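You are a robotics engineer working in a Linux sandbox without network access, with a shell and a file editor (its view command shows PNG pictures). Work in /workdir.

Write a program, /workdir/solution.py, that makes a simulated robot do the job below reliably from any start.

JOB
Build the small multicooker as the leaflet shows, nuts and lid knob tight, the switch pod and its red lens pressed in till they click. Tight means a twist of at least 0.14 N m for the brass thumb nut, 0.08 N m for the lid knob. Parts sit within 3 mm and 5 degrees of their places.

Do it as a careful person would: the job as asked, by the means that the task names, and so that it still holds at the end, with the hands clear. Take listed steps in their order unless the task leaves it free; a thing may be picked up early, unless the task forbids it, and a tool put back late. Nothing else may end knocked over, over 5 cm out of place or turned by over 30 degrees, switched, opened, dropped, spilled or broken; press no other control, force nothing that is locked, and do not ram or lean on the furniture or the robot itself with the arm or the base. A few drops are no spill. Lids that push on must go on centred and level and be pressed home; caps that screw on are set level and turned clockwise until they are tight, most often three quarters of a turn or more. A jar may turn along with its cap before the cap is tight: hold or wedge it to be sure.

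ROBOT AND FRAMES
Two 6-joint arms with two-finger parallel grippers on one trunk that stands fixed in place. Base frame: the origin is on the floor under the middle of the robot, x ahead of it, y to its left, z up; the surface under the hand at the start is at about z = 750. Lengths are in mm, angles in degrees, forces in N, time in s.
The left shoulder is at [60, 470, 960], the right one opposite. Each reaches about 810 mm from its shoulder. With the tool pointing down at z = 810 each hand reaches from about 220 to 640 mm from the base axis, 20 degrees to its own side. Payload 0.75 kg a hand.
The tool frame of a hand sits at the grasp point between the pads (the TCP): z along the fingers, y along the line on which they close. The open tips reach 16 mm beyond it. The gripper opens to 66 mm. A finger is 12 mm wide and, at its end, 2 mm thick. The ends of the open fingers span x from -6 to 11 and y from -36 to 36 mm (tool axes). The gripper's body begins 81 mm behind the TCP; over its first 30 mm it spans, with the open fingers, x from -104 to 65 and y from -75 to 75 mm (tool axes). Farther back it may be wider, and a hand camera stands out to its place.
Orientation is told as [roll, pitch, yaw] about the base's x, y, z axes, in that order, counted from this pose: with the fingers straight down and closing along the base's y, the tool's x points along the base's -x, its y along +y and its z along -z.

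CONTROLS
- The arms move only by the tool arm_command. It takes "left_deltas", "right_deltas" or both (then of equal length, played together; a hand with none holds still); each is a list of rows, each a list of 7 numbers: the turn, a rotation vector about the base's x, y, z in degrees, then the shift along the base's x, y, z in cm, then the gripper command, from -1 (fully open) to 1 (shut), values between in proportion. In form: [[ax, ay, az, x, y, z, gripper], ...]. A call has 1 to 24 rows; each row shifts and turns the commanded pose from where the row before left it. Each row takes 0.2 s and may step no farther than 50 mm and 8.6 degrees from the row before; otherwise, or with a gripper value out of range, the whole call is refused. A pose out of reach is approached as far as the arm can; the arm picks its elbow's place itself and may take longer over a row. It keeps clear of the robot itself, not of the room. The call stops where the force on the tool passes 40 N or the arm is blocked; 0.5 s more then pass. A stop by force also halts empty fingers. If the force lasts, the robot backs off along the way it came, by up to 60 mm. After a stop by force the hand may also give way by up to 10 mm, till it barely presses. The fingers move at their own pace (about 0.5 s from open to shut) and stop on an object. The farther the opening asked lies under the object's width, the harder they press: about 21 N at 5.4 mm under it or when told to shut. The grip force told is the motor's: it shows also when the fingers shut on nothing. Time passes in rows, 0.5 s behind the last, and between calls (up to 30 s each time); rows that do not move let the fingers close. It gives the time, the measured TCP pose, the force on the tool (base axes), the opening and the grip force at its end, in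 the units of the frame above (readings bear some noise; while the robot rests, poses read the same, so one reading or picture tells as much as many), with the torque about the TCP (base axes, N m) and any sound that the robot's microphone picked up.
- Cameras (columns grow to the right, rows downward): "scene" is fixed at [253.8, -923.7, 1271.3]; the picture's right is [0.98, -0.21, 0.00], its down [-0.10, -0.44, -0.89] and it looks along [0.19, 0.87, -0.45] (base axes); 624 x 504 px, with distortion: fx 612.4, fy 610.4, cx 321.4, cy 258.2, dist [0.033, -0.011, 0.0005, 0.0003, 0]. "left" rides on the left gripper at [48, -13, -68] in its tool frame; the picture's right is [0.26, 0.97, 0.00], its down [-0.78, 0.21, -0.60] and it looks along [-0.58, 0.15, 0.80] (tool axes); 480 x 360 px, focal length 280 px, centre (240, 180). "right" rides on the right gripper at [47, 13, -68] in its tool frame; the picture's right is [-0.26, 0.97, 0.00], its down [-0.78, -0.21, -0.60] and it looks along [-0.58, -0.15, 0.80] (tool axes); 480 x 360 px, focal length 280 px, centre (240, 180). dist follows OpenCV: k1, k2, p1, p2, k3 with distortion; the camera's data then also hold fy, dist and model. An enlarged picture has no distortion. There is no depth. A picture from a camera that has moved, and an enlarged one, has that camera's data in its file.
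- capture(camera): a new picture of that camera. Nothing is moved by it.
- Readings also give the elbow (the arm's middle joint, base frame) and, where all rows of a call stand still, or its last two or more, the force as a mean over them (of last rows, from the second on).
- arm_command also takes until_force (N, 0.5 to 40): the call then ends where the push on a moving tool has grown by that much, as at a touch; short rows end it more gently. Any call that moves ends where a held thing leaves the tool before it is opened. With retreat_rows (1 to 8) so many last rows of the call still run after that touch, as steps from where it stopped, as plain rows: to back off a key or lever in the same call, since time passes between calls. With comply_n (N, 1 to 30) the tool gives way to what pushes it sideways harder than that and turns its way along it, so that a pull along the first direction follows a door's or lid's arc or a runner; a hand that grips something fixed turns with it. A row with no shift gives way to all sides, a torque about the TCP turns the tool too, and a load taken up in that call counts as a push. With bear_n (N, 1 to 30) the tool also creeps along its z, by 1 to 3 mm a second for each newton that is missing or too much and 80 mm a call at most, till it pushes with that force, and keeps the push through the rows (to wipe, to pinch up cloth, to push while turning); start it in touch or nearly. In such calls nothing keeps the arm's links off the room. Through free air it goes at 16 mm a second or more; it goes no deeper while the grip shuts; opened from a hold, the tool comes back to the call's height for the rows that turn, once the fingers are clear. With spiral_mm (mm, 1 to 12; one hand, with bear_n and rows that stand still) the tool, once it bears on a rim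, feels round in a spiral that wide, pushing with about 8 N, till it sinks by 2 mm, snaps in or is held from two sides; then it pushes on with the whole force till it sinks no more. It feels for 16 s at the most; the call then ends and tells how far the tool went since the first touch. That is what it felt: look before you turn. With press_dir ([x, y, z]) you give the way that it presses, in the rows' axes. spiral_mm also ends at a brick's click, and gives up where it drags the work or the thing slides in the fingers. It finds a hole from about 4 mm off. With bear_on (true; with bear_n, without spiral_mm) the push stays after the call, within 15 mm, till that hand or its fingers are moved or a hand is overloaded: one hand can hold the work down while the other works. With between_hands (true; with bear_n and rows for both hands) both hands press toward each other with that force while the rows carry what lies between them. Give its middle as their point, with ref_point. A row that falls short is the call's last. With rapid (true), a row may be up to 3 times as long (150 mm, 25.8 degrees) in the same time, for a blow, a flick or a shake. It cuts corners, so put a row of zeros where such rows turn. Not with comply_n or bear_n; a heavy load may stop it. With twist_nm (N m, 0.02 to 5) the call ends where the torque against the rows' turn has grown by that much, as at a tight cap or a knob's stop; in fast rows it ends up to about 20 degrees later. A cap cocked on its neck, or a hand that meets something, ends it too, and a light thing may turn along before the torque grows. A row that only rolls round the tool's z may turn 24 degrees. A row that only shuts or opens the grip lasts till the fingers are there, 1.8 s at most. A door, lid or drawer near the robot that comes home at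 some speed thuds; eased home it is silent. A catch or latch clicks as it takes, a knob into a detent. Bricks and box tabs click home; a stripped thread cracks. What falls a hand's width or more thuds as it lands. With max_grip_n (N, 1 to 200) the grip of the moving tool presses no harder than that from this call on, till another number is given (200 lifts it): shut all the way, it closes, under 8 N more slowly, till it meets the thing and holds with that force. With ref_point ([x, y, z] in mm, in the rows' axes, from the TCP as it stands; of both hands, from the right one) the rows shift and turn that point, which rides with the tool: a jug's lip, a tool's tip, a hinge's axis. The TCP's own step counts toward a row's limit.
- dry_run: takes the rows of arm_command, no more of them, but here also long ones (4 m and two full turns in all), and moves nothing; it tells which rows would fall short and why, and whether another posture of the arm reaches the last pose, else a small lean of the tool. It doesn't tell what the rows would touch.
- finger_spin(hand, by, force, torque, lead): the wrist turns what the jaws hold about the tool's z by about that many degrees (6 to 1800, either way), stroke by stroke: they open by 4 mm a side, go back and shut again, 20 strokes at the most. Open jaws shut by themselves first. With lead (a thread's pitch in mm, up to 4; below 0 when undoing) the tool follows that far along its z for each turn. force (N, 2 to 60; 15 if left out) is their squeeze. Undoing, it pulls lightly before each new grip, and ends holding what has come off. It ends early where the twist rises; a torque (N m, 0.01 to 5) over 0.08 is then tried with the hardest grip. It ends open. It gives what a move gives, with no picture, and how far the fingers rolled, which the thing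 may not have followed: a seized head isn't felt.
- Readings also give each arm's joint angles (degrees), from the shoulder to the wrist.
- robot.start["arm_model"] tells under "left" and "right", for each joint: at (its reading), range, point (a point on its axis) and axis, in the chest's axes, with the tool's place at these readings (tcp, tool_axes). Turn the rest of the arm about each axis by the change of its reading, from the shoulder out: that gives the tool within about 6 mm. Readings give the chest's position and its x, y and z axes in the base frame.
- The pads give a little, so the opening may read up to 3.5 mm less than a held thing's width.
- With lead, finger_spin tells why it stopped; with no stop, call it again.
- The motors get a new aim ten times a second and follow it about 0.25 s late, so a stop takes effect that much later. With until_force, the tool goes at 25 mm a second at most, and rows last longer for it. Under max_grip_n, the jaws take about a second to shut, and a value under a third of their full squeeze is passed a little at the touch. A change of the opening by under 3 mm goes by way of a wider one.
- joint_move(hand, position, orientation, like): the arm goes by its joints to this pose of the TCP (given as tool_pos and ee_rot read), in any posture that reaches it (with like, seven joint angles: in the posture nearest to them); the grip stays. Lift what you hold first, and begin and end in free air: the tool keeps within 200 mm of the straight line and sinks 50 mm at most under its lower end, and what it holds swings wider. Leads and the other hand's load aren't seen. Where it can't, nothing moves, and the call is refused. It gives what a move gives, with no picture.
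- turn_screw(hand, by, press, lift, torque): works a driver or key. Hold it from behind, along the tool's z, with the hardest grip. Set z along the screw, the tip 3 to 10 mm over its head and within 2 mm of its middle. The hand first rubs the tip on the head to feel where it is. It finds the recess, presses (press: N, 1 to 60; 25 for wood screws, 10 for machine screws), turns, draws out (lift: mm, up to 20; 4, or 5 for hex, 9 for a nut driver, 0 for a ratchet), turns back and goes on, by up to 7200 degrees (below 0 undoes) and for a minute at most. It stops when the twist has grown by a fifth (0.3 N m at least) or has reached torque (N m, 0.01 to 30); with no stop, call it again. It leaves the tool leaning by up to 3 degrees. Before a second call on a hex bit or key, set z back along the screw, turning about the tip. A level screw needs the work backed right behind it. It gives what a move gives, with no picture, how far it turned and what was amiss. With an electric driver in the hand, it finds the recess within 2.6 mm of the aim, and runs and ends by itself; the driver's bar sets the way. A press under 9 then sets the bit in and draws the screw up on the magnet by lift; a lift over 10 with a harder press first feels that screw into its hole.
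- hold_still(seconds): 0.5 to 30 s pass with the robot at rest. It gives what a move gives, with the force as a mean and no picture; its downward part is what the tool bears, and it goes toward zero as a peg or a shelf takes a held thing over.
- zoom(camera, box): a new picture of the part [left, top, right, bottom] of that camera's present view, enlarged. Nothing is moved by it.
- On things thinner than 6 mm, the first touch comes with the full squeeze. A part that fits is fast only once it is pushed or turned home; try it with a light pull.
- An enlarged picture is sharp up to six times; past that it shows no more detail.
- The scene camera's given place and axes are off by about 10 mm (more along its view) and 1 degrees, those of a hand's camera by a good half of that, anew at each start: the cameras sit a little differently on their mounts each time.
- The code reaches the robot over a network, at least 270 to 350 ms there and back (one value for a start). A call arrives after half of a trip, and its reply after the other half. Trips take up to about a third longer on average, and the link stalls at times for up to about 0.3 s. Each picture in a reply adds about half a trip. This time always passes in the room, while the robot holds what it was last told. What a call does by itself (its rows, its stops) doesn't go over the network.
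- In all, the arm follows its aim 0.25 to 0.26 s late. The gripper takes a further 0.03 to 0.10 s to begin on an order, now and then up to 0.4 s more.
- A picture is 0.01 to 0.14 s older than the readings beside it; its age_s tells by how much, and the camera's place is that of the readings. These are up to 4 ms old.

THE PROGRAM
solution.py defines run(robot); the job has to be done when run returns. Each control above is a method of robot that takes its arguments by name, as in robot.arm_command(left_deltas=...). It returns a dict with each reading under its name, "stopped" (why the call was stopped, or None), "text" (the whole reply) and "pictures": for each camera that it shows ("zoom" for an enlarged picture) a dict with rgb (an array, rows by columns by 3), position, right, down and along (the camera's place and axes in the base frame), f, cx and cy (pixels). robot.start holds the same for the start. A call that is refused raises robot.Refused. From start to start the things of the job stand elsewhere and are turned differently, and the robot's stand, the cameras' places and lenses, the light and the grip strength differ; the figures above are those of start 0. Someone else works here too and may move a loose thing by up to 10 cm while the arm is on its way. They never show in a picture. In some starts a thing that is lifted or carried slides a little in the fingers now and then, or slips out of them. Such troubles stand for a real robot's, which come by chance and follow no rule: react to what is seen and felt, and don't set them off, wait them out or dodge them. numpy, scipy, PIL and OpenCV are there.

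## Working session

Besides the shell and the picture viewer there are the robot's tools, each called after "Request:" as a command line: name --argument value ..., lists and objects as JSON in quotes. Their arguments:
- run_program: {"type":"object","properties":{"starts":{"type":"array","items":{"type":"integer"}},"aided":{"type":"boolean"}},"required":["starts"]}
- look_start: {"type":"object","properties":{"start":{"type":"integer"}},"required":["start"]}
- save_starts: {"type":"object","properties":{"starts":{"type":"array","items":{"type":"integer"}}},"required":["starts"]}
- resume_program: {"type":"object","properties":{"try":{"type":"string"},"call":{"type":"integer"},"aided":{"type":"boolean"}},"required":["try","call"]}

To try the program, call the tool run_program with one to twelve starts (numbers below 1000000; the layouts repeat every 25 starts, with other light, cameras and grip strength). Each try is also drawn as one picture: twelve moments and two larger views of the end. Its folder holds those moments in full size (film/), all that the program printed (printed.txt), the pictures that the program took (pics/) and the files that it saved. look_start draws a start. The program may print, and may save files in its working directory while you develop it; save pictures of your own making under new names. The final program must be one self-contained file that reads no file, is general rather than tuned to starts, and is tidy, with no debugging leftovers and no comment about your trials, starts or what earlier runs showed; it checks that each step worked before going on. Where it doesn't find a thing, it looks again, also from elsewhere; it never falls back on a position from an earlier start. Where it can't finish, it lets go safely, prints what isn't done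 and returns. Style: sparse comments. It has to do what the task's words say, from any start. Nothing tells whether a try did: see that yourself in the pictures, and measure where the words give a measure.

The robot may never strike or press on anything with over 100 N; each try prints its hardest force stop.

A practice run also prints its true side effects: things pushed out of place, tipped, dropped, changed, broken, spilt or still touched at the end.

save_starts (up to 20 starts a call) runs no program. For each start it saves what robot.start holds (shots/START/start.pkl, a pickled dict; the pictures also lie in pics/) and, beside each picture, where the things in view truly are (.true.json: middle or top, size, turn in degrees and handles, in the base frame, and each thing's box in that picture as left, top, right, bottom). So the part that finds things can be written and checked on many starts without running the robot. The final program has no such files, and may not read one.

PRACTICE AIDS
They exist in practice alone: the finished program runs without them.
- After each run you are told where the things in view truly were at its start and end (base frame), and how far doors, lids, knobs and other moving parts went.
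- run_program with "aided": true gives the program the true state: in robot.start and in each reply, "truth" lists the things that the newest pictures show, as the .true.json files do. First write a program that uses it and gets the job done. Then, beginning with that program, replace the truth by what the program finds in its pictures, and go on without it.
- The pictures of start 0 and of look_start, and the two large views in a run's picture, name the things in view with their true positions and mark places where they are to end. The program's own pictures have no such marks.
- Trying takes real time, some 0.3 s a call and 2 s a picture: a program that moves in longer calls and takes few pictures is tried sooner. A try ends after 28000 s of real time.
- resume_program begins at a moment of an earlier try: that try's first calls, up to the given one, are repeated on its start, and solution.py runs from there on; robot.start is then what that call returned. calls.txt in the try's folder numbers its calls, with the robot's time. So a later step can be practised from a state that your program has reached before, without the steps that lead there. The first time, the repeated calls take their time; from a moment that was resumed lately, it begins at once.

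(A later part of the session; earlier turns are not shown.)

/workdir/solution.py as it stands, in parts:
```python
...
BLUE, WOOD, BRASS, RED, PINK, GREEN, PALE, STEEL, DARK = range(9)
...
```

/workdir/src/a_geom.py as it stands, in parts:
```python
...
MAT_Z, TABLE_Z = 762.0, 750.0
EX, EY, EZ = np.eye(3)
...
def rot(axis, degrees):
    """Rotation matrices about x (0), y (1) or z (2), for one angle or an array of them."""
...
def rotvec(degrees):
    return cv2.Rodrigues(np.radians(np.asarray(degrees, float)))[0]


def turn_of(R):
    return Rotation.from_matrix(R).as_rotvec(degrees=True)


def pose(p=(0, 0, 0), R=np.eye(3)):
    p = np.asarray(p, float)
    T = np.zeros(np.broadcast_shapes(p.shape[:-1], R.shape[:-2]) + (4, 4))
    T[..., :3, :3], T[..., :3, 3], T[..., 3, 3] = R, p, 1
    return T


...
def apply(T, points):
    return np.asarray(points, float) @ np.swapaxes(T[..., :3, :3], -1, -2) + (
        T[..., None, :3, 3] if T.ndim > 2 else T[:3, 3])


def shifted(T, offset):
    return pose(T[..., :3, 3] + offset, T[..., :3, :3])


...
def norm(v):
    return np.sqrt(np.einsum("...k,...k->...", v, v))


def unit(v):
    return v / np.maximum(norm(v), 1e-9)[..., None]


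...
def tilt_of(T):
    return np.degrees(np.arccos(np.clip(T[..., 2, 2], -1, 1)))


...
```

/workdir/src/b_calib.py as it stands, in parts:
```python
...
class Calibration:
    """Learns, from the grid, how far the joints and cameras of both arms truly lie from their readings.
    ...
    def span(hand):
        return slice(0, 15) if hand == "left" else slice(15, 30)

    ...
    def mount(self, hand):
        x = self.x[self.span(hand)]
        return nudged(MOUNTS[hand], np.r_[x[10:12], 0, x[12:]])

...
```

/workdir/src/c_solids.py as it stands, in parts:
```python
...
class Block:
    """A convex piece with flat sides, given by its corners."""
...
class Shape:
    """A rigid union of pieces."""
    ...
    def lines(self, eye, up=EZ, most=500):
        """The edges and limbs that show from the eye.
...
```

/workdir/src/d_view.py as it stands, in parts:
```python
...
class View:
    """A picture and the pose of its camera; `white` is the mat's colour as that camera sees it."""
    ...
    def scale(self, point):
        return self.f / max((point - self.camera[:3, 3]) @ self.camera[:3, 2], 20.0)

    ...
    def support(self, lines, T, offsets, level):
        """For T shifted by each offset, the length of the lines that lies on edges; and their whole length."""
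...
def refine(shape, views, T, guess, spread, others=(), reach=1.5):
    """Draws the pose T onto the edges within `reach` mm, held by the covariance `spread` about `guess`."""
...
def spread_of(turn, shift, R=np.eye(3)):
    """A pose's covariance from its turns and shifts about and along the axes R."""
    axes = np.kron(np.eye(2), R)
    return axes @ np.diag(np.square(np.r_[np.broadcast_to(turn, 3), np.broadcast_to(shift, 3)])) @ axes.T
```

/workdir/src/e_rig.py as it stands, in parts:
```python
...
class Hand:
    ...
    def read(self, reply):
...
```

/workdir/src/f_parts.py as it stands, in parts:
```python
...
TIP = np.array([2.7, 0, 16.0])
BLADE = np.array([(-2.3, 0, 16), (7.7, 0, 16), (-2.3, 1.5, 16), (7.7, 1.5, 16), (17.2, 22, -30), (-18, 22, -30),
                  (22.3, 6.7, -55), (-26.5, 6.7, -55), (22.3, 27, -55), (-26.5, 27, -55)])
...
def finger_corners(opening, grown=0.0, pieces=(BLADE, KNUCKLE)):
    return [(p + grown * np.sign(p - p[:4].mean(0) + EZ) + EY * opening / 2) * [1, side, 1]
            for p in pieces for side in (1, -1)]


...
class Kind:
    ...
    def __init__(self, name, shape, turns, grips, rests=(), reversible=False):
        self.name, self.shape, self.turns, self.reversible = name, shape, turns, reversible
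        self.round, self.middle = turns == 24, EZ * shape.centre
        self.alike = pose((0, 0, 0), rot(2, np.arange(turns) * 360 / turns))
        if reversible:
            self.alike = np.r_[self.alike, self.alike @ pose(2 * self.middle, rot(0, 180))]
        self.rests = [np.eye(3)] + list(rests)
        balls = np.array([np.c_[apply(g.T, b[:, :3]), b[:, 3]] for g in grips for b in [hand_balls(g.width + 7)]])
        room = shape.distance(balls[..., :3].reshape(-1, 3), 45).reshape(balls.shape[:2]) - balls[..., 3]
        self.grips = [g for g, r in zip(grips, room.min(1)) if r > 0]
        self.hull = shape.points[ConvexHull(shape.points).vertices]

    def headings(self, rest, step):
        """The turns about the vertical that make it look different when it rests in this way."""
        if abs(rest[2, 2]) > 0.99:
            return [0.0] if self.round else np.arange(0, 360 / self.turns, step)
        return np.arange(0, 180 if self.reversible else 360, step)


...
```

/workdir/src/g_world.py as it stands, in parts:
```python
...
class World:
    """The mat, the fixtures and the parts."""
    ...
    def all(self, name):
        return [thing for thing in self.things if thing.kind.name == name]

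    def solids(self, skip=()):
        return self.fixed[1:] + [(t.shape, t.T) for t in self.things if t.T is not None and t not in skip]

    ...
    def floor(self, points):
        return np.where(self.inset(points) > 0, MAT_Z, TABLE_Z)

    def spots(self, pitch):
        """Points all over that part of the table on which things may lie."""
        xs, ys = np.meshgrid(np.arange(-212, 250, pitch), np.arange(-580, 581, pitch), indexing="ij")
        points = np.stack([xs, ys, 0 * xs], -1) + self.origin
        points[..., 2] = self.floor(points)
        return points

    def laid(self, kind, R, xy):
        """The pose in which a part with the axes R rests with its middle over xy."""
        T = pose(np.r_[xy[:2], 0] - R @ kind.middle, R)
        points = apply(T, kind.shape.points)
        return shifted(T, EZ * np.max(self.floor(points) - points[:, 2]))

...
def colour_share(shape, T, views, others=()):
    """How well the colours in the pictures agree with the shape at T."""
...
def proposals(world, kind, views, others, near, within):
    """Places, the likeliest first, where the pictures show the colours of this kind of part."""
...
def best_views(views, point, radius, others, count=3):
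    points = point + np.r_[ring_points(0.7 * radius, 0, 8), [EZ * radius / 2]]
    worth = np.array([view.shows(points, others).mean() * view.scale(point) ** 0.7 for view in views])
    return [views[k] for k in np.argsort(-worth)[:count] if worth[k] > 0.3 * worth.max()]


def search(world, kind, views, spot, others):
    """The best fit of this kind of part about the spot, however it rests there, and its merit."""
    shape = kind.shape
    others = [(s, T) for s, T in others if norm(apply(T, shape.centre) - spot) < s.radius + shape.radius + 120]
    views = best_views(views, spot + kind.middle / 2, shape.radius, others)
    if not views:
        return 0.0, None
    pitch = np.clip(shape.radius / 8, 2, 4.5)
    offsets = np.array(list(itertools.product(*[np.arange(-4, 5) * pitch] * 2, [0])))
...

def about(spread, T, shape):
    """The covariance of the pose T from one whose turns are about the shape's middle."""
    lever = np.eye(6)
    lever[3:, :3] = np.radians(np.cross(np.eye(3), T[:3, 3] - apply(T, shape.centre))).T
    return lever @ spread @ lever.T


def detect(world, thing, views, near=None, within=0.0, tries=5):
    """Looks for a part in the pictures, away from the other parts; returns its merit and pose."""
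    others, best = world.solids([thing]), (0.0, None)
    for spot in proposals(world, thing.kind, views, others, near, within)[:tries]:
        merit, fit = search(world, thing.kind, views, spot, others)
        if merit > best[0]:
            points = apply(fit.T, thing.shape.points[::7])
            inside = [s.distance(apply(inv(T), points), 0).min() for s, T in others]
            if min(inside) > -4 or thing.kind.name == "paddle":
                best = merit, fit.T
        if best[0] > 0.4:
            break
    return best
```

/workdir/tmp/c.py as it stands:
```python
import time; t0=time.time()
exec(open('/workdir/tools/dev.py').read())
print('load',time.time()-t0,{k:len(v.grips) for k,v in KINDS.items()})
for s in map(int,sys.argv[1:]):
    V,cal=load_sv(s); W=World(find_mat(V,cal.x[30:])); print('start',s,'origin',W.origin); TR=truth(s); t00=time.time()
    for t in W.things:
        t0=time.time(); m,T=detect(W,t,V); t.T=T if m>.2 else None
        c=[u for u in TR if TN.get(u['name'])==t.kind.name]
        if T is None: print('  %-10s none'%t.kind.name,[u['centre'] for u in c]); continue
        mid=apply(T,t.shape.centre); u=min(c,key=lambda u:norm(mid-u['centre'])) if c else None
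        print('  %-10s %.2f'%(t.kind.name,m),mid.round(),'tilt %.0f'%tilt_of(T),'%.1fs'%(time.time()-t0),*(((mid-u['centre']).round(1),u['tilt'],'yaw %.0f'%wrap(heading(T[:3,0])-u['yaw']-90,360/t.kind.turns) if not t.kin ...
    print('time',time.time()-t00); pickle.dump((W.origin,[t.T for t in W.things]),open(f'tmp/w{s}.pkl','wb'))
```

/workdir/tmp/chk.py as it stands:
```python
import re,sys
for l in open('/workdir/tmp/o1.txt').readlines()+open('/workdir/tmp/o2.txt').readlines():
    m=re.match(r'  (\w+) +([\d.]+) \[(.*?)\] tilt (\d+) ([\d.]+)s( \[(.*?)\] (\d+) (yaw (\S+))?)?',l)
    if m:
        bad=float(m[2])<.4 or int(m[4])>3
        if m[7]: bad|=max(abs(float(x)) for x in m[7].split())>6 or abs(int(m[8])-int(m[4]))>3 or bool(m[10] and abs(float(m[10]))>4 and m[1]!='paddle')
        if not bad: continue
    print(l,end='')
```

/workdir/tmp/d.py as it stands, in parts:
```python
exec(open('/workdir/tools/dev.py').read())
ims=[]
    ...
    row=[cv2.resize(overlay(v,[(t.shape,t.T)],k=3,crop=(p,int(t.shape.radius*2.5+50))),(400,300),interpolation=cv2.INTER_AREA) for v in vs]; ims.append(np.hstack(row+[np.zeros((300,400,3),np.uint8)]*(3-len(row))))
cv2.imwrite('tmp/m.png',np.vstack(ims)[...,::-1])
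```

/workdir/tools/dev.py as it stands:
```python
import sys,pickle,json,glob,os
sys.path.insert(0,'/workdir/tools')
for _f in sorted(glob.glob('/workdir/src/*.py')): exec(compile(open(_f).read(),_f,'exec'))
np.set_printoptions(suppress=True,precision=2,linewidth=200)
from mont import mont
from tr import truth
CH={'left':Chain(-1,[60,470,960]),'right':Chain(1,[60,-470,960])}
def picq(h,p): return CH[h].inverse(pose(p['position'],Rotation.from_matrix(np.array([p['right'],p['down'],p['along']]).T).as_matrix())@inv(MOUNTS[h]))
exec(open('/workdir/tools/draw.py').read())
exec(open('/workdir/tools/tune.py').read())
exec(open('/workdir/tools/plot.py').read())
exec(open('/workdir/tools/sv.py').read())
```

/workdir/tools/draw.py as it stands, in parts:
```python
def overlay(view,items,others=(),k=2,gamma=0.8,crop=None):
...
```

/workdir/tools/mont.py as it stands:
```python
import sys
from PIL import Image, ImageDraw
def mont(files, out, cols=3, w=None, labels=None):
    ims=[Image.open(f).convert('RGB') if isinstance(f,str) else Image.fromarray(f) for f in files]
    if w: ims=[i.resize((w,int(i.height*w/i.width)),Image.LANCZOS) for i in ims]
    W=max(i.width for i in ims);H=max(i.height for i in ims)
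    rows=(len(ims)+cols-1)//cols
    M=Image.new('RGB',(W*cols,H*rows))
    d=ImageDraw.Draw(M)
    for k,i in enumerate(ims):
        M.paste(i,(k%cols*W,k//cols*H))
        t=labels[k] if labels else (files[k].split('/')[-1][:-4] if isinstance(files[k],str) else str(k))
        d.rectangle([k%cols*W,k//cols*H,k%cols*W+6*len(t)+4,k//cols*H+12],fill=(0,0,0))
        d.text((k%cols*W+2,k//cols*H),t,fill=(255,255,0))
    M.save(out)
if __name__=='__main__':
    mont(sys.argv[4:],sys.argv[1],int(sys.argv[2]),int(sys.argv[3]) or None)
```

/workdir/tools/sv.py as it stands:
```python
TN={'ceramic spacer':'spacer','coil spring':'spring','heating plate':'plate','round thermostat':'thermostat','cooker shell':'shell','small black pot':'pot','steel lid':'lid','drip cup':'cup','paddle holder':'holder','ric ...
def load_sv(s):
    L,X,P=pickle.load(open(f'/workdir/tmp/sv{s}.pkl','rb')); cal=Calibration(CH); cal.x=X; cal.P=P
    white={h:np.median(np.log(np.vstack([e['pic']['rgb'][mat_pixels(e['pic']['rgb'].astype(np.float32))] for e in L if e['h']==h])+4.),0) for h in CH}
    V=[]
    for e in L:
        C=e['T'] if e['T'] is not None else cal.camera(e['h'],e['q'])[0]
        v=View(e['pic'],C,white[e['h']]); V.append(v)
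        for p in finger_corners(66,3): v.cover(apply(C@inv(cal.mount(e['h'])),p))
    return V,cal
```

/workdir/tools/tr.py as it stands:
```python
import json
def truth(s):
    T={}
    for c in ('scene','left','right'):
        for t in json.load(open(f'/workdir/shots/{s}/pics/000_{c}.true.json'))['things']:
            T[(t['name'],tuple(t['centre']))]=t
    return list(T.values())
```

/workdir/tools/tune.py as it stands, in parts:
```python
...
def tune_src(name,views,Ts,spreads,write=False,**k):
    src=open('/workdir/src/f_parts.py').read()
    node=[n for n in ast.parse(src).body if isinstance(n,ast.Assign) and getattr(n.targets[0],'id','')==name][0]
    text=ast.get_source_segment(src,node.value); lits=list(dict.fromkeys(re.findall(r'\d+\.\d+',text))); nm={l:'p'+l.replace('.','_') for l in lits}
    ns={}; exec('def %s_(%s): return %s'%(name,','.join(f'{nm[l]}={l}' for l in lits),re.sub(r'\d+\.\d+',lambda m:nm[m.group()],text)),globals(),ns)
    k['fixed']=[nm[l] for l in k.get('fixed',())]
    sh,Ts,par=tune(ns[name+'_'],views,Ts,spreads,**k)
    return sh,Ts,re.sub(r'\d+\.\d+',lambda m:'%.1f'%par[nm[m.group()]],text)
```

```bash
cd /workdir && cat > tmp/ff.py <<'E'
exec(open('/workdir/tools/dev.py').read())
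FING=Shape(*[Block(DARK,c,creases=False) for c in finger_corners(66,pieces=(BLADE,))])
ims=[];D=[]
for s in range(12):
    L,X,P=pickle.load(open(f'tmp/sv{s}.pkl','rb')); cal=Calibration(CH); cal.x=X
    for h in CH:
        ps=[e['pic'] for e in L if e['h']==h]; pic=dict(ps[0]); pic['rgb']=np.median([p['rgb'] for p in ps],0).astype(np.uint8)
        M=cal.mount(h); v=View(pic,M); T=np.eye(4)
        A=np.eye(6); A[3:,:3]=np.radians(np.cross(np.eye(3),-M[:3,3])).T
        sp=A@spread_of([.3,.3,.3],[1.2,1.2,2.])@A.T
        for r in (3,1.5): f=refine(FING,[v],T,np.eye(4),sp,reach=r); T=f.T
        d=apply(T,TIP)-TIP; D.append(d)
        print(s,h,len(ps),'share %.2f'%f.share,d,turn_of(T[:3,:3]),np.sqrt(np.diag(f.spread)),'mount',X[cal.span(h)][10:])
        if s<3: ims.append(overlay(v,[(FING,T)],k=1))
print(np.mean(D[::2],0),np.std(D[::2],0),np.mean(D[1::2],0),np.std(D[1::2],0))
cv2.imwrite('tmp/m.png',np.vstack([np.hstack(ims[i:i+2]) for i in (0,2)])[...,::-1])
E
python tmp/ff.py
```

```text
0 left 7 share 0.99 [-0.55 -0.68  2.07] [0.   0.27 0.22] [0.12 0.13 0.11 0.05 0.05 0.12] mount [ 0.25 -0.06  2.34  0.51  6.68]
0 right 7 share 0.98 [ 0.16 -0.59  0.54] [ 0.03  0.4  -0.35] [0.1  0.12 0.1  0.06 0.05 0.13] mount [ 0.06 -0.28  6.1   1.73 -2.63]
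1 left 7 share 0.99 [-0.07 -1.3   0.88] [0.12 0.47 0.22] [0.09 0.11 0.07 0.04 0.04 0.12] mount [  0.04   0.2  -10.5   -3.12   3.68]
1 right 7 share 0.99 [ 0.88 -1.02 -0.38] [ 0.03  0.38 -0.46] [0.11 0.12 0.09 0.05 0.05 0.12] mount [ 0.22  0.54  1.11 -8.94 -3.58]
2 left 7 share 0.99 [-0.64 -1.19 -0.46] [0.1  0.44 0.47] [0.1  0.11 0.08 0.05 0.04 0.12] mount [ 0.   -0.57 -0.99  2.02 -3.34]
2 right 7 share 0.98 [-0.88 -0.62  0.08] [-0.17  0.42  0.29] [0.11 0.13 0.09 0.05 0.04 0.12] mount [-0.19  0.17 -4.1   0.48  4.22]
3 left 7 share 0.97 [0.76 0.93 0.59] [-0.13  0.48  0.22] [0.1  0.12 0.08 0.04 0.04 0.12] mount [-0.04 -0.35 -6.93  2.17  6.11]
3 right 7 share 0.99 [-0.13 -1.33  1.78] [ 0.02  0.44 -0.2 ] [0.1  0.12 0.09 0.06 0.04 0.13] mount [-0.02  0.28  2.53  2.33 -1.74]
4 left 7 share 0.96 [-2.61 -1.2   7.58] [0.17 0.16 0.01] [0.09 0.1  0.08 0.06 0.04 0.13] mount [ 0.24 -0.25  0.76  2.13 -5.15]
4 right 7 share 0.99 [ 0.86 -1.34  0.65] [0.08 0.42 0.12] [0.1  0.12 0.08 0.05 0.04 0.12] mount [ 0.28 -0.18 -2.8  -1.36  3.33]
5 left 7 share 0.99 [-0.27 -1.07  0.7 ] [ 0.14  0.36 -0.1 ] [0.1  0.11 0.09 0.06 0.04 0.13] mount [-0.41 -0.29  5.95 -1.64 -7.5 ]
5 right 7 share 0.99 [-0.08 -0.08  0.15] [0.22 0.24 0.27] [0.1  0.12 0.09 0.06 0.04 0.13] mount [ 0.78 -0.81  2.47  4.53 -1.26]
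6 left 7 share 0.99 [ 0.4   0.87 -0.38] [ 0.04  0.4  -0.04] [0.12 0.14 0.1  0.05 0.05 0.12] mount [ 0.71  0.29 -1.74 -0.49 10.34]
6 right 7 share 0.99 [0.13 0.28 0.42] [-0.05  0.34  0.18] [0.1  0.12 0.09 0.05 0.05 0.13] mount [-0.33 -0.23  3.5  -1.25 -2.62]
7 left 7 share 0.98 [-0.35 -1.77  1.23] [ 0.11  0.28 -0.17] [0.09 0.11 0.08 0.05 0.04 0.13] mount [ 0.14  0.41 -3.45 -6.14 -1.96]
7 right 7 share 0.99 [ 0.53 -1.16 -0.09] [ 0.11  0.37 -0.57] [0.11 0.13 0.09 0.05 0.05 0.12] mount [ 0.14  0.3  -3.06 -2.72  5.31]
8 left 7 share 0.98 [ 2.42  3.41 -1.85] [-0.29  0.43  0.1 ] [0.13 0.14 0.09 0.04 0.06 0.11] mount [-0.6  -0.15 -7.31 12.24  8.01]
8 right 7 share 0.99 [-1.46 -0.31  4.67] [-0.08  0.34 -0.03] [0.1  0.11 0.08 0.06 0.04 0.14] mount [-0.33 -0.41 -0.24  4.71 -1.3 ]
9 left 7 share 0.98 [ 1.6  0.8 -2.2] [-0.25  0.41  0.27] [0.09 0.1  0.07 0.05 0.04 0.13] mount [ -0.01   0.45  -1.    -2.68 -10.43]
9 right 7 share 0.99 [-1.    0.66  3.26] [-0.08  0.34 -0.37] [0.1  0.11 0.08 0.05 0.04 0.13] mount [ 0.55  0.04  0.17  1.29 -0.79]
10 left 7 share 0.99 [ 0.82 -0.17 -1.19] [-0.03  0.35  0.23] [0.11 0.13 0.09 0.05 0.04 0.12] mount [-0.01  0.48 -2.88 -1.46  3.57]
10 right 7 share 0.99 [ 0.89  0.36 -0.68] [-0.02  0.36 -0.42] [0.1  0.1  0.09 0.06 0.04 0.14] mount [ -0.56   0.42   9.31   3.53 -11.61]
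11 left 7 share 0.98 [ 1.57  0.72 -1.67] [-0.15  0.3   0.22] [0.1  0.11 0.09 0.06 0.05 0.13] mount [-0.05  0.4   7.55  3.26 -9.21]
11 right 7 share 0.99 [0.33 1.4  0.97] [-0.09  0.24 -0.04] [0.09 0.11 0.08 0.05 0.04 0.13] mount [-0.51 -0.11  2.46 -0.75 -5.76]
[ 0.26 -0.06  0.44] [1.27 1.41 2.5 ] [ 0.02 -0.31  0.95] [0.75 0.83 1.51]
```

View /workdir/tmp/m.png

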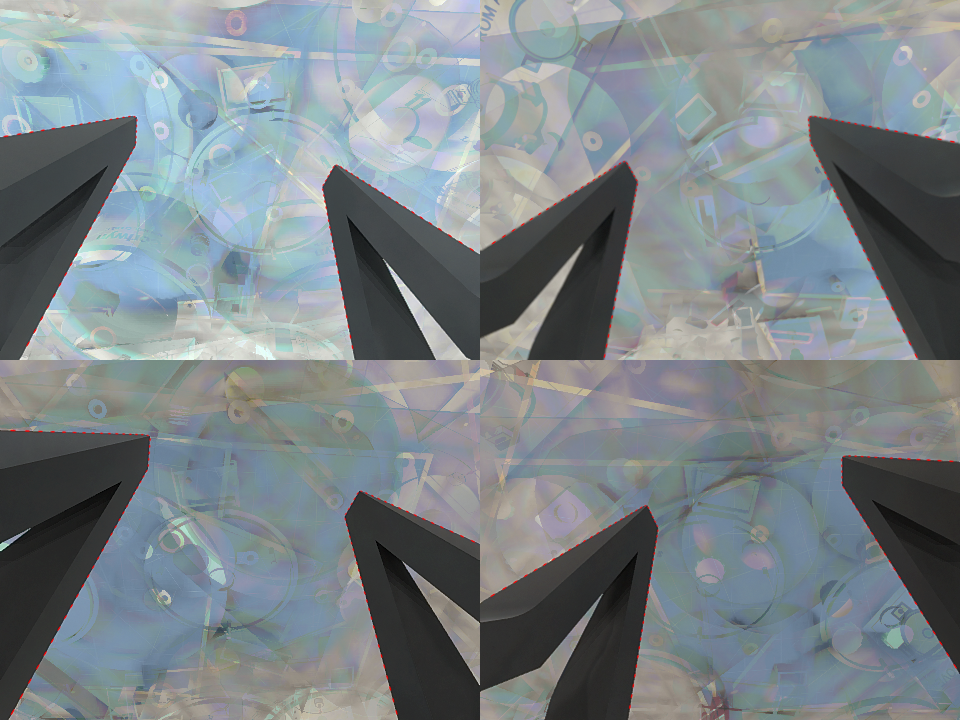

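```bash
cd /workdir
cat > tmp/d.py <<'E'
exec(open('/workdir/tools/dev.py').read())
ims=[]
for a in sys.argv[1:]:
    s,n=a.split(':'); s=int(s)
    V,cal=load_sv(s); o,Ts=pickle.load(open(f'tmp/w{s}.pkl','rb')); W=World(o)
    for t,T in zip(W.things,Ts): t.T=T
    t=W.all(n)[0]; p=t.middle; vs=best_views(V,np.array(p,float),t.shape.radius,W.solids([t])); print(len(vs))
    row=[cv2.resize(overlay(v,[(t.shape,t.T)],k=3,crop=(p,min(470,int(t.shape.radius*2.5+50)))),(480,360),interpolation=cv2.INTER_AREA) for v in vs]; ims.append(np.hstack(row+[np.zeros((360,480,3),np.uint8)]*(3-len(row))))
cv2.imwrite('tmp/m.png',np.vstack(ims)[...,::-1])
E
python tmp/d.py 0:shell 1:shell 4:pod
```

```text
3
3
3
```

View /workdir/tmp/m.png

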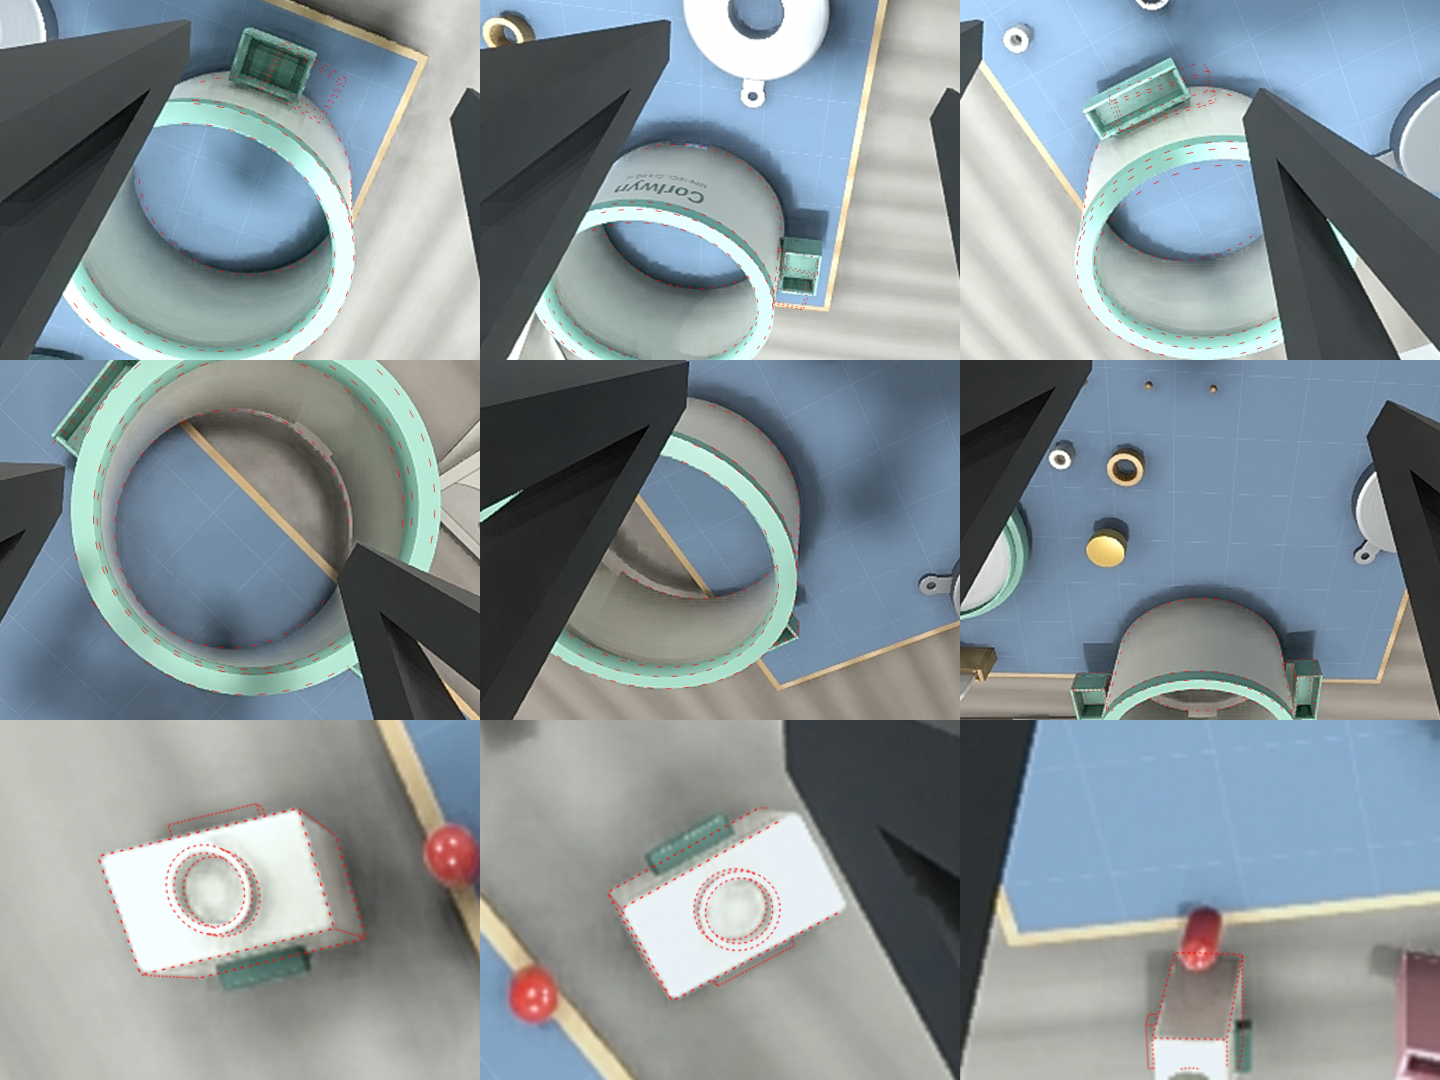

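```bash
cd /workdir && python - <<'E'
s=open('src/g_world.py').read()
a=s.index('def search('); b=s.index('def about(')
new='''def stances(world, kind, spot):
    """The poses in which the part may rest about the spot, in groups, each with its likelihood and sway."""
    inset, reach = world.inset(spot), norm(kind.hull[:, :2]).max()
    levels = [z for z, there in ((MAT_Z, inset > -12), (TABLE_Z, inset < -3)) if there] + world.decks(spot)
    downhill = unit(np.array([world.inset(spot - e) - world.inset(spot + e) for e in np.eye(3)]))
    steepest = min(np.degrees(np.arctan(1.2 * (MAT_Z - TABLE_Z) / reach)), 30)
    tilts = np.linspace(0, steepest, 3 if steepest > 12 else 2)[1:] if -reach - 5 < inset < 12 else ()
    for k, rest in enumerate(kind.rests):
        Rs = rot(2, kind.headings(rest, 10 if kind.shape.radius > 50 else 24 if kind.round else 15)) @ rest
        for z in levels:
            Ts = pose(spot * [1, 1, 0] - Rs @ kind.middle, Rs)
            yield shifted(Ts, EZ * (z - (kind.hull @ rest[2]).min() - Ts[0, 2, 3])), (1, 0.8, 0.7)[min(k, 2)], kind.sway
        for tilt in tilts if k < 2 else ():
            yield [world.laid(kind, rotvec(tilt * np.cross(EZ, downhill)) @ R, spot) for R in Rs], (0.9, 0.7)[k], 4.0


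def evidence(shape, views, T, offsets, blurred):
    """How much speaks for the shape at T shifted by each offset, when it may lie `blurred` mm off."""
    total = 0.0
    for view in views:
        level = int(np.clip(np.round(np.log2(blurred * view.scale(apply(T, shape.centre)))), 0, 4))
        on, whole = view.support(view.lines(shape, T, most=200), T, offsets, level)
        total = total + on - 0.25 * whole
    return total


def merit_of(shape, fit, views, others):
    least = 2.5 * shape.radius * views[0].scale(fit.T[:3, 3])
    return fit.share * colour_share(shape, fit.T, views, others) ** 0.4 * fit.length / np.hypot(fit.length, least)


def search(world, kind, views, spot, others):
    """The best fit of this kind of part about the spot, however it rests there, and its merit."""
    shape = kind.shape
    others = [(s, T) for s, T in others if norm(apply(T, shape=s) - spot) < s.radius + shape.radius + 120]
    views = best_views(views, spot + kind.middle / 2, shape.radius, others)
    if not views:
        return 0.0, None
    pitch = np.clip(shape.radius / 8, 2, 4.5)
    offsets = np.array(list(itertools.product(*[np.arange(-4, 5) * pitch] * 2, [0])))

    def settled(T, likely, sway):
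        spread = about(spread_of([sway, sway, 8], [5, 5, 0.5 + 0.4 * sway]), T, shape)
        fit = refine(shape, views, T, T, spread, others, 1.6 * pitch)
        if fit.share > 0.25:
            fit = refine(shape, views, fit.T, T, spread, others, 0.7 * pitch)
        return (fit.share - 0.3) * fit.length * likely, fit, likely, sway

    tries = []
    for Ts, likely, sway in stances(world, kind, spot):
        scores = np.array([evidence(shape, views[:2], T, offsets, 0.6 * pitch) for T in Ts])
        for rank, k in enumerate(np.argsort(-scores.max(1))[:2]):
            tries.append((scores[k].max() * likely * 0.8 ** rank, shifted(Ts[k], offsets[scores[k].argmax()]), likely, sway))
    tries.sort(key=lambda t: -t[0])
    found = [settled(*t[1:]) for t in tries[:1] + [t for t in tries[1:5] if t[0] > 0.5 * tries[0][0]]]
    _, fit, likely, sway = max(found, key=lambda f: f[0])
    if not kind.round and tilt_of(fit.T) < 35 and fit.share > 0.25:
        Ts = fit.T @ pose((0, 0, 0), rot(2, kind.headings(np.eye(3), 200 / shape.radius)))
        scores = np.array([evidence(shape, views, T, np.zeros((1, 3)), 2.0)[0] for T in Ts])
        peaks = np.nonzero((scores >= np.roll(scores, 1)) & (scores >= np.roll(scores, -1)))[0]
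        found += [settled(Ts[k], likely, sway) for k in peaks[np.argsort(-scores[peaks])[:3]]]
    fit = max(found, key=lambda f: f[0])[1]
    return merit_of(shape, fit, views, others), fit


'''.replace('apply(T, shape=s)','apply(T, s.centre)')
s=s[:a]+new+s[b:]
s=s.replace('''    def spots(self, pitch):''','''    def decks(self, point):
        """The heights of those built parts under the point on which a small part can lie."""
        return [t.T[2, 3] + z for name, radius, z in (("base", 77, 19.1), ("plate", 50, 14.0)) for t in self.all(name)
                if t.built and norm((point - t.T[:3, 3])[:2]) < radius]

    def spots(self, pitch):''')
s=s.replace('''    for spot in proposals(world, thing.kind, views, others, near, within)[:tries]:
''','''    spots = list(proposals(world, thing.kind, views, others, near, within)[:tries])
    for spot in spots if near is None else [np.r_[near[:2], world.floor(near)]] + spots:
''')
open('src/g_world.py','w').write(s)
s=open('src/f_parts.py').read()
s=s.replace('''        self.rests = [np.eye(3)] + list(rests)
''','''        self.rests, self.sway = [np.eye(3)] + list(rests), 1.5 if name == "paddle" else 0.4
''').replace("return [0.0] if self.round else","return np.zeros(1) if self.round else")
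open('src/f_parts.py','w').write(s)
E
sed -i 's/m,T=detect(W,t,V)/m,T=detect(W,t,V,*((W.origin+[148,0,0],30) if t.kind.name=="paddle" else ()))/' tmp/c.py
(python tmp/c.py 0 1 2 3 4 5 > tmp/o1.txt & python tmp/c.py 6 7 8 9 10 11 > tmp/o2.txt; wait); python tmp/chk.py | cut -c1-110
```

```text
load 5.443207502365112 {'base': 21, 'shell': 624, 'pot': 28, 'lid': 19, 'plate': 146, 'paddle': 100, 'holder':
start 0 origin [449.12  30.38 762.  ]
time 53.63335919380188
start 1 origin [497.48 -20.53 762.  ]
  plate      0.67 [446. 403. 768.] tilt 0 2.6s [-10.8  18.   -0.9] 0 yaw 1
  spring     0.24 [304. 162. 762.] tilt 90 2.0s [ 4.6 -0.5  1.3] 90 
time 42.32470703125
start 2 origin [391.21  79.81 762.  ]
  plate      0.76 [302. 460. 768.] tilt 0 1.5s [ 3.6 21.  -1.2] 0 yaw -0
  holder     0.52 [ 603. -322.  780.] tilt 14 2.8s [-3.9  0.   0.8] 14 yaw -1
  cup        0.60 [ 615. -265.  769.] tilt 91 1.6s [-4.   0.1  1.4] 0 yaw 31
  thermostat 0.29 [475. 533. 778.] tilt 90 3.0s [267.7 283.4  15.9] 0 
  nut        0.26 [346. 521. 772.] tilt 90 2.2s [-22.6 618.9   1.3] 0 
  nut        0.21 [ 398. -371.  775.] tilt 100 2.1s [  28.5 -273.3    3.6] 0 
time 37.78480577468872
start 3 origin [447.48  29.74 762.  ]
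  shell      0.37 [530. 323. 807.] tilt 1 10.6s [3.5 1.2 0.6] 0 yaw 0
  pod        0.56 [ 612. -426.  781.] tilt 22 4.2s [ 1.7 -0.5  0. ] 22 yaw 0
  nut        0.54 [ 247. -167.  760.] tilt 90 0.8s [2.  0.3 0.1] 90 
time 39.24332022666931
start 4 origin [ 393.21 -172.21  762.  ]
  shell      0.39 [523. 161. 808.] tilt 1 8.1s [-3.6 -0.6  1.6] 0 yaw -0
  nut        0.24 [513. 265. 769.] tilt 53 4.3s [199.3 555.7  -2.3] 0 
  spacer     0.54 [ 575. -150.  769.] tilt 0 1.8s [ 229.7 -116.2    0.1] 0 
time 43.29964852333069
start 5 origin [493.53  77.78 762.  ]
  lid        0.60 [ 406. -375.  782.] tilt 10 1.1s [-1.7 -3.   1.3] 9 
  pod        0.37 [ 615. -413.  771.] tilt 1 9.8s [-2.  -3.2 -2.1] 0 yaw 0
  spacer     0.65 [330. 129. 770.] tilt 7 1.5s [-1.4 -2.   0.9] 0 
time 56.78529644012451
load 5.288522243499756 {'base': 21, 'shell': 624, 'pot': 28, 'lid': 19, 'plate': 146, 'paddle': 100, 'holder':
start 6 origin [397.94 -70.55 762.  ]
  lid        0.83 [ 315. -531.  779.] tilt 8 0.5s [ 2.8 -1.5 -0.7] 8 
  plate      0.68 [276. 314. 769.] tilt 0 2.7s [13.3 19.  -0.5] 0 yaw 0
  pod        0.49 [ 609. -311.  778.] tilt 14 6.2s [ 2.9  0.1 -1. ] 15 yaw 0
  nut        0.44 [ 492. -534.  759.] tilt 90 1.3s [ 2.8 -0.7 -0.9] 90 
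  nut        0.19 [230. 262. 772.] tilt 90 3.3s [  7.5 575.8   0.8] 0 
  spacer     0.34 [620. 198. 758.] tilt 90 2.2s [167.7 132.  -10.9] 0 
time 57.86000323295593
start 7 origin [442.23 -70.64 762.  ]
  lid        0.83 [ 372. -524.  782.] tilt 10 0.9s [-3.2 -1.2  0.8] 9 
  plate      0.63 [371. 286. 768.] tilt 1 2.4s [ 0.7 21.1 -0.6] 0 yaw 0
  thermostat 0.15 [ 257. -347.  766.] tilt 90 3.5s [-129.5 -410.8   -8.5] 0 
  nut        0.51 [ 247. -245.  760.] tilt 90 0.9s [-2.7 -0.6 -0.2] 90 
  spring     0.36 [630. -56. 775.] tilt 116 1.7s [3.5 2.5 4.6] 0 
  spacer     0.49 [682. 190. 758.] tilt 90 0.9s [ 68.4 133.2 -11.2] 0 
time 44.274291038513184
start 8 origin [ 503.15 -111.87  762.  ]
  shell      0.41 [623. 252. 808.] tilt 1 5.7s [1.9 6.3 1.7] 0 yaw -175
  pot        0.50 [ 652. -312.  800.] tilt 0 0.6s [ 7.7  8.  -0.1] 0 
  lid        0.77 [ 383. -509.  783.] tilt 0 0.5s [8.2 7.7 0.8] 0 
  plate      0.45 [393. 332. 769.] tilt 1 2.5s [31.6 11.9  0.2] 0 yaw -0
  paddle     0.29 [ 653. -113.  829.] tilt 1 1.3s [10.4  8.2  0.3] 1 yaw -90
  holder     0.61 [ 713. -471.  777.] tilt 90 1.5s [10.1  8.9 -1.7] 16 yaw -82
  pod        0.50 [ 733. -188.  772.] tilt 0 2.9s [ 8.7  8.3 -1.3] 0 yaw 1
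  cup        0.59 [ 525. -541.  780.] tilt 0 2.3s [7.4 8.1 0.1] 0 yaw 0
  thermostat 0.63 [553. 107. 773.] tilt 0 1.1s [ 7.9  8.1 -0.6] 0 
  nut        0.63 [349. -85. 771.] tilt 0 1.1s [7.8 8.1 0.1] 0 
  nut        0.57 [ 581. -442.  772.] tilt 0 0.9s [7.7 8.2 0.7] 0 
  nut        0.68 [ 463. -369.  771.] tilt 0 0.8s [ 8.1  8.3 -0.1] 0 
  spring     0.55 [661. -41. 770.] tilt 0 1.0s [ 7.8  8.2 -0.1] 0 
  spacer     0.63 [311.  47. 757.] tilt 0 1.0s [ 7.9  8.1 -0.3] 0 
  spacer     0.62 [ 315. -150.  758.] tilt 90 1.5s [8.3 8.1 0.7] 90 
  spacer     0.64 [315.  -2. 757.] tilt 0 1.2s [8.  8.1 0.3] 0 
time 35.49211835861206
start 9 origin [546.55  31.4  762.  ]
  plate      0.66 [415. 459. 768.] tilt 0 1.7s [-7.9 21.5 -1. ] 0 yaw 1
  paddle     0.29 [688.  28. 831.] tilt 9 1.3s [-5.  -1.3  2.1] 1 yaw -75
  pod        0.39 [ 608. -445.  773.] tilt 1 7.8s [ 0.7  2.6 -0.3] 0 yaw 0
  knob       0.72 [ 773. -314.  762.] tilt 180 0.7s
time 38.228187561035156
start 10 origin [497.55  78.48 762.  ]
  shell      0.37 [653. 392. 808.] tilt 1 8.4s [1.3 0.  2. ] 0 yaw 0
  plate      0.61 [482. 371. 768.] tilt 0 1.8s [ 21.8 -11.8  -1.2] 0 yaw -1
  pod        0.35 [ 540. -325.  784.] tilt 1 12.0s [ 2.1 -0.9 -1. ] 0 yaw -1
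  cup        0.35 [ 437. -123.  781.] tilt 0 7.6s [ 2.2 -1.5  0.6] 0 yaw -0
  lens       0.40 [ 605. -371.  756.] tilt 90 2.6s
  spacer     0.56 [290. 307. 757.] tilt 0 1.5s [ 2.5 -2.   0.3] 180 
time 58.22919821739197
start 11 origin [ 392.53 -120.09  762.  ]
  shell      0.38 [515. 152. 807.] tilt 1 11.8s [-3.9  1.6  1.4] 0 yaw -1
  pot        0.37 [ 487. -325.  799.] tilt 0 1.2s [-2.7  0.1 -0.8] 0 
  plate      0.69 [275. 275. 767.] tilt 1 2.1s [-5.9 22.6 -1.9] 0 yaw 0
  cup        0.66 [ 472. -601.  761.] tilt 90 1.2s [-0.4  1.3 -0.5] 90 yaw -41
  knob       0.36 [513.  50. 777.] tilt 66 2.9s
  nut        0.15 [244. 320. 775.] tilt 85 1.7s [-47.  325.9   4.3] 0 
  lens       none []
  spring     0.12 [505. 240. 773.] tilt 90 1.5s [297.7 329.9  14.9] 0 
  spacer     0.26 [549. 219. 770.] tilt 90 1.3s [313.  262.2   1.4] 0 
  spacer     0.17 [506. 226. 770.] tilt 90 1.6s [270.3 269.5   0.9] 0 
time 48.8613018989563
```

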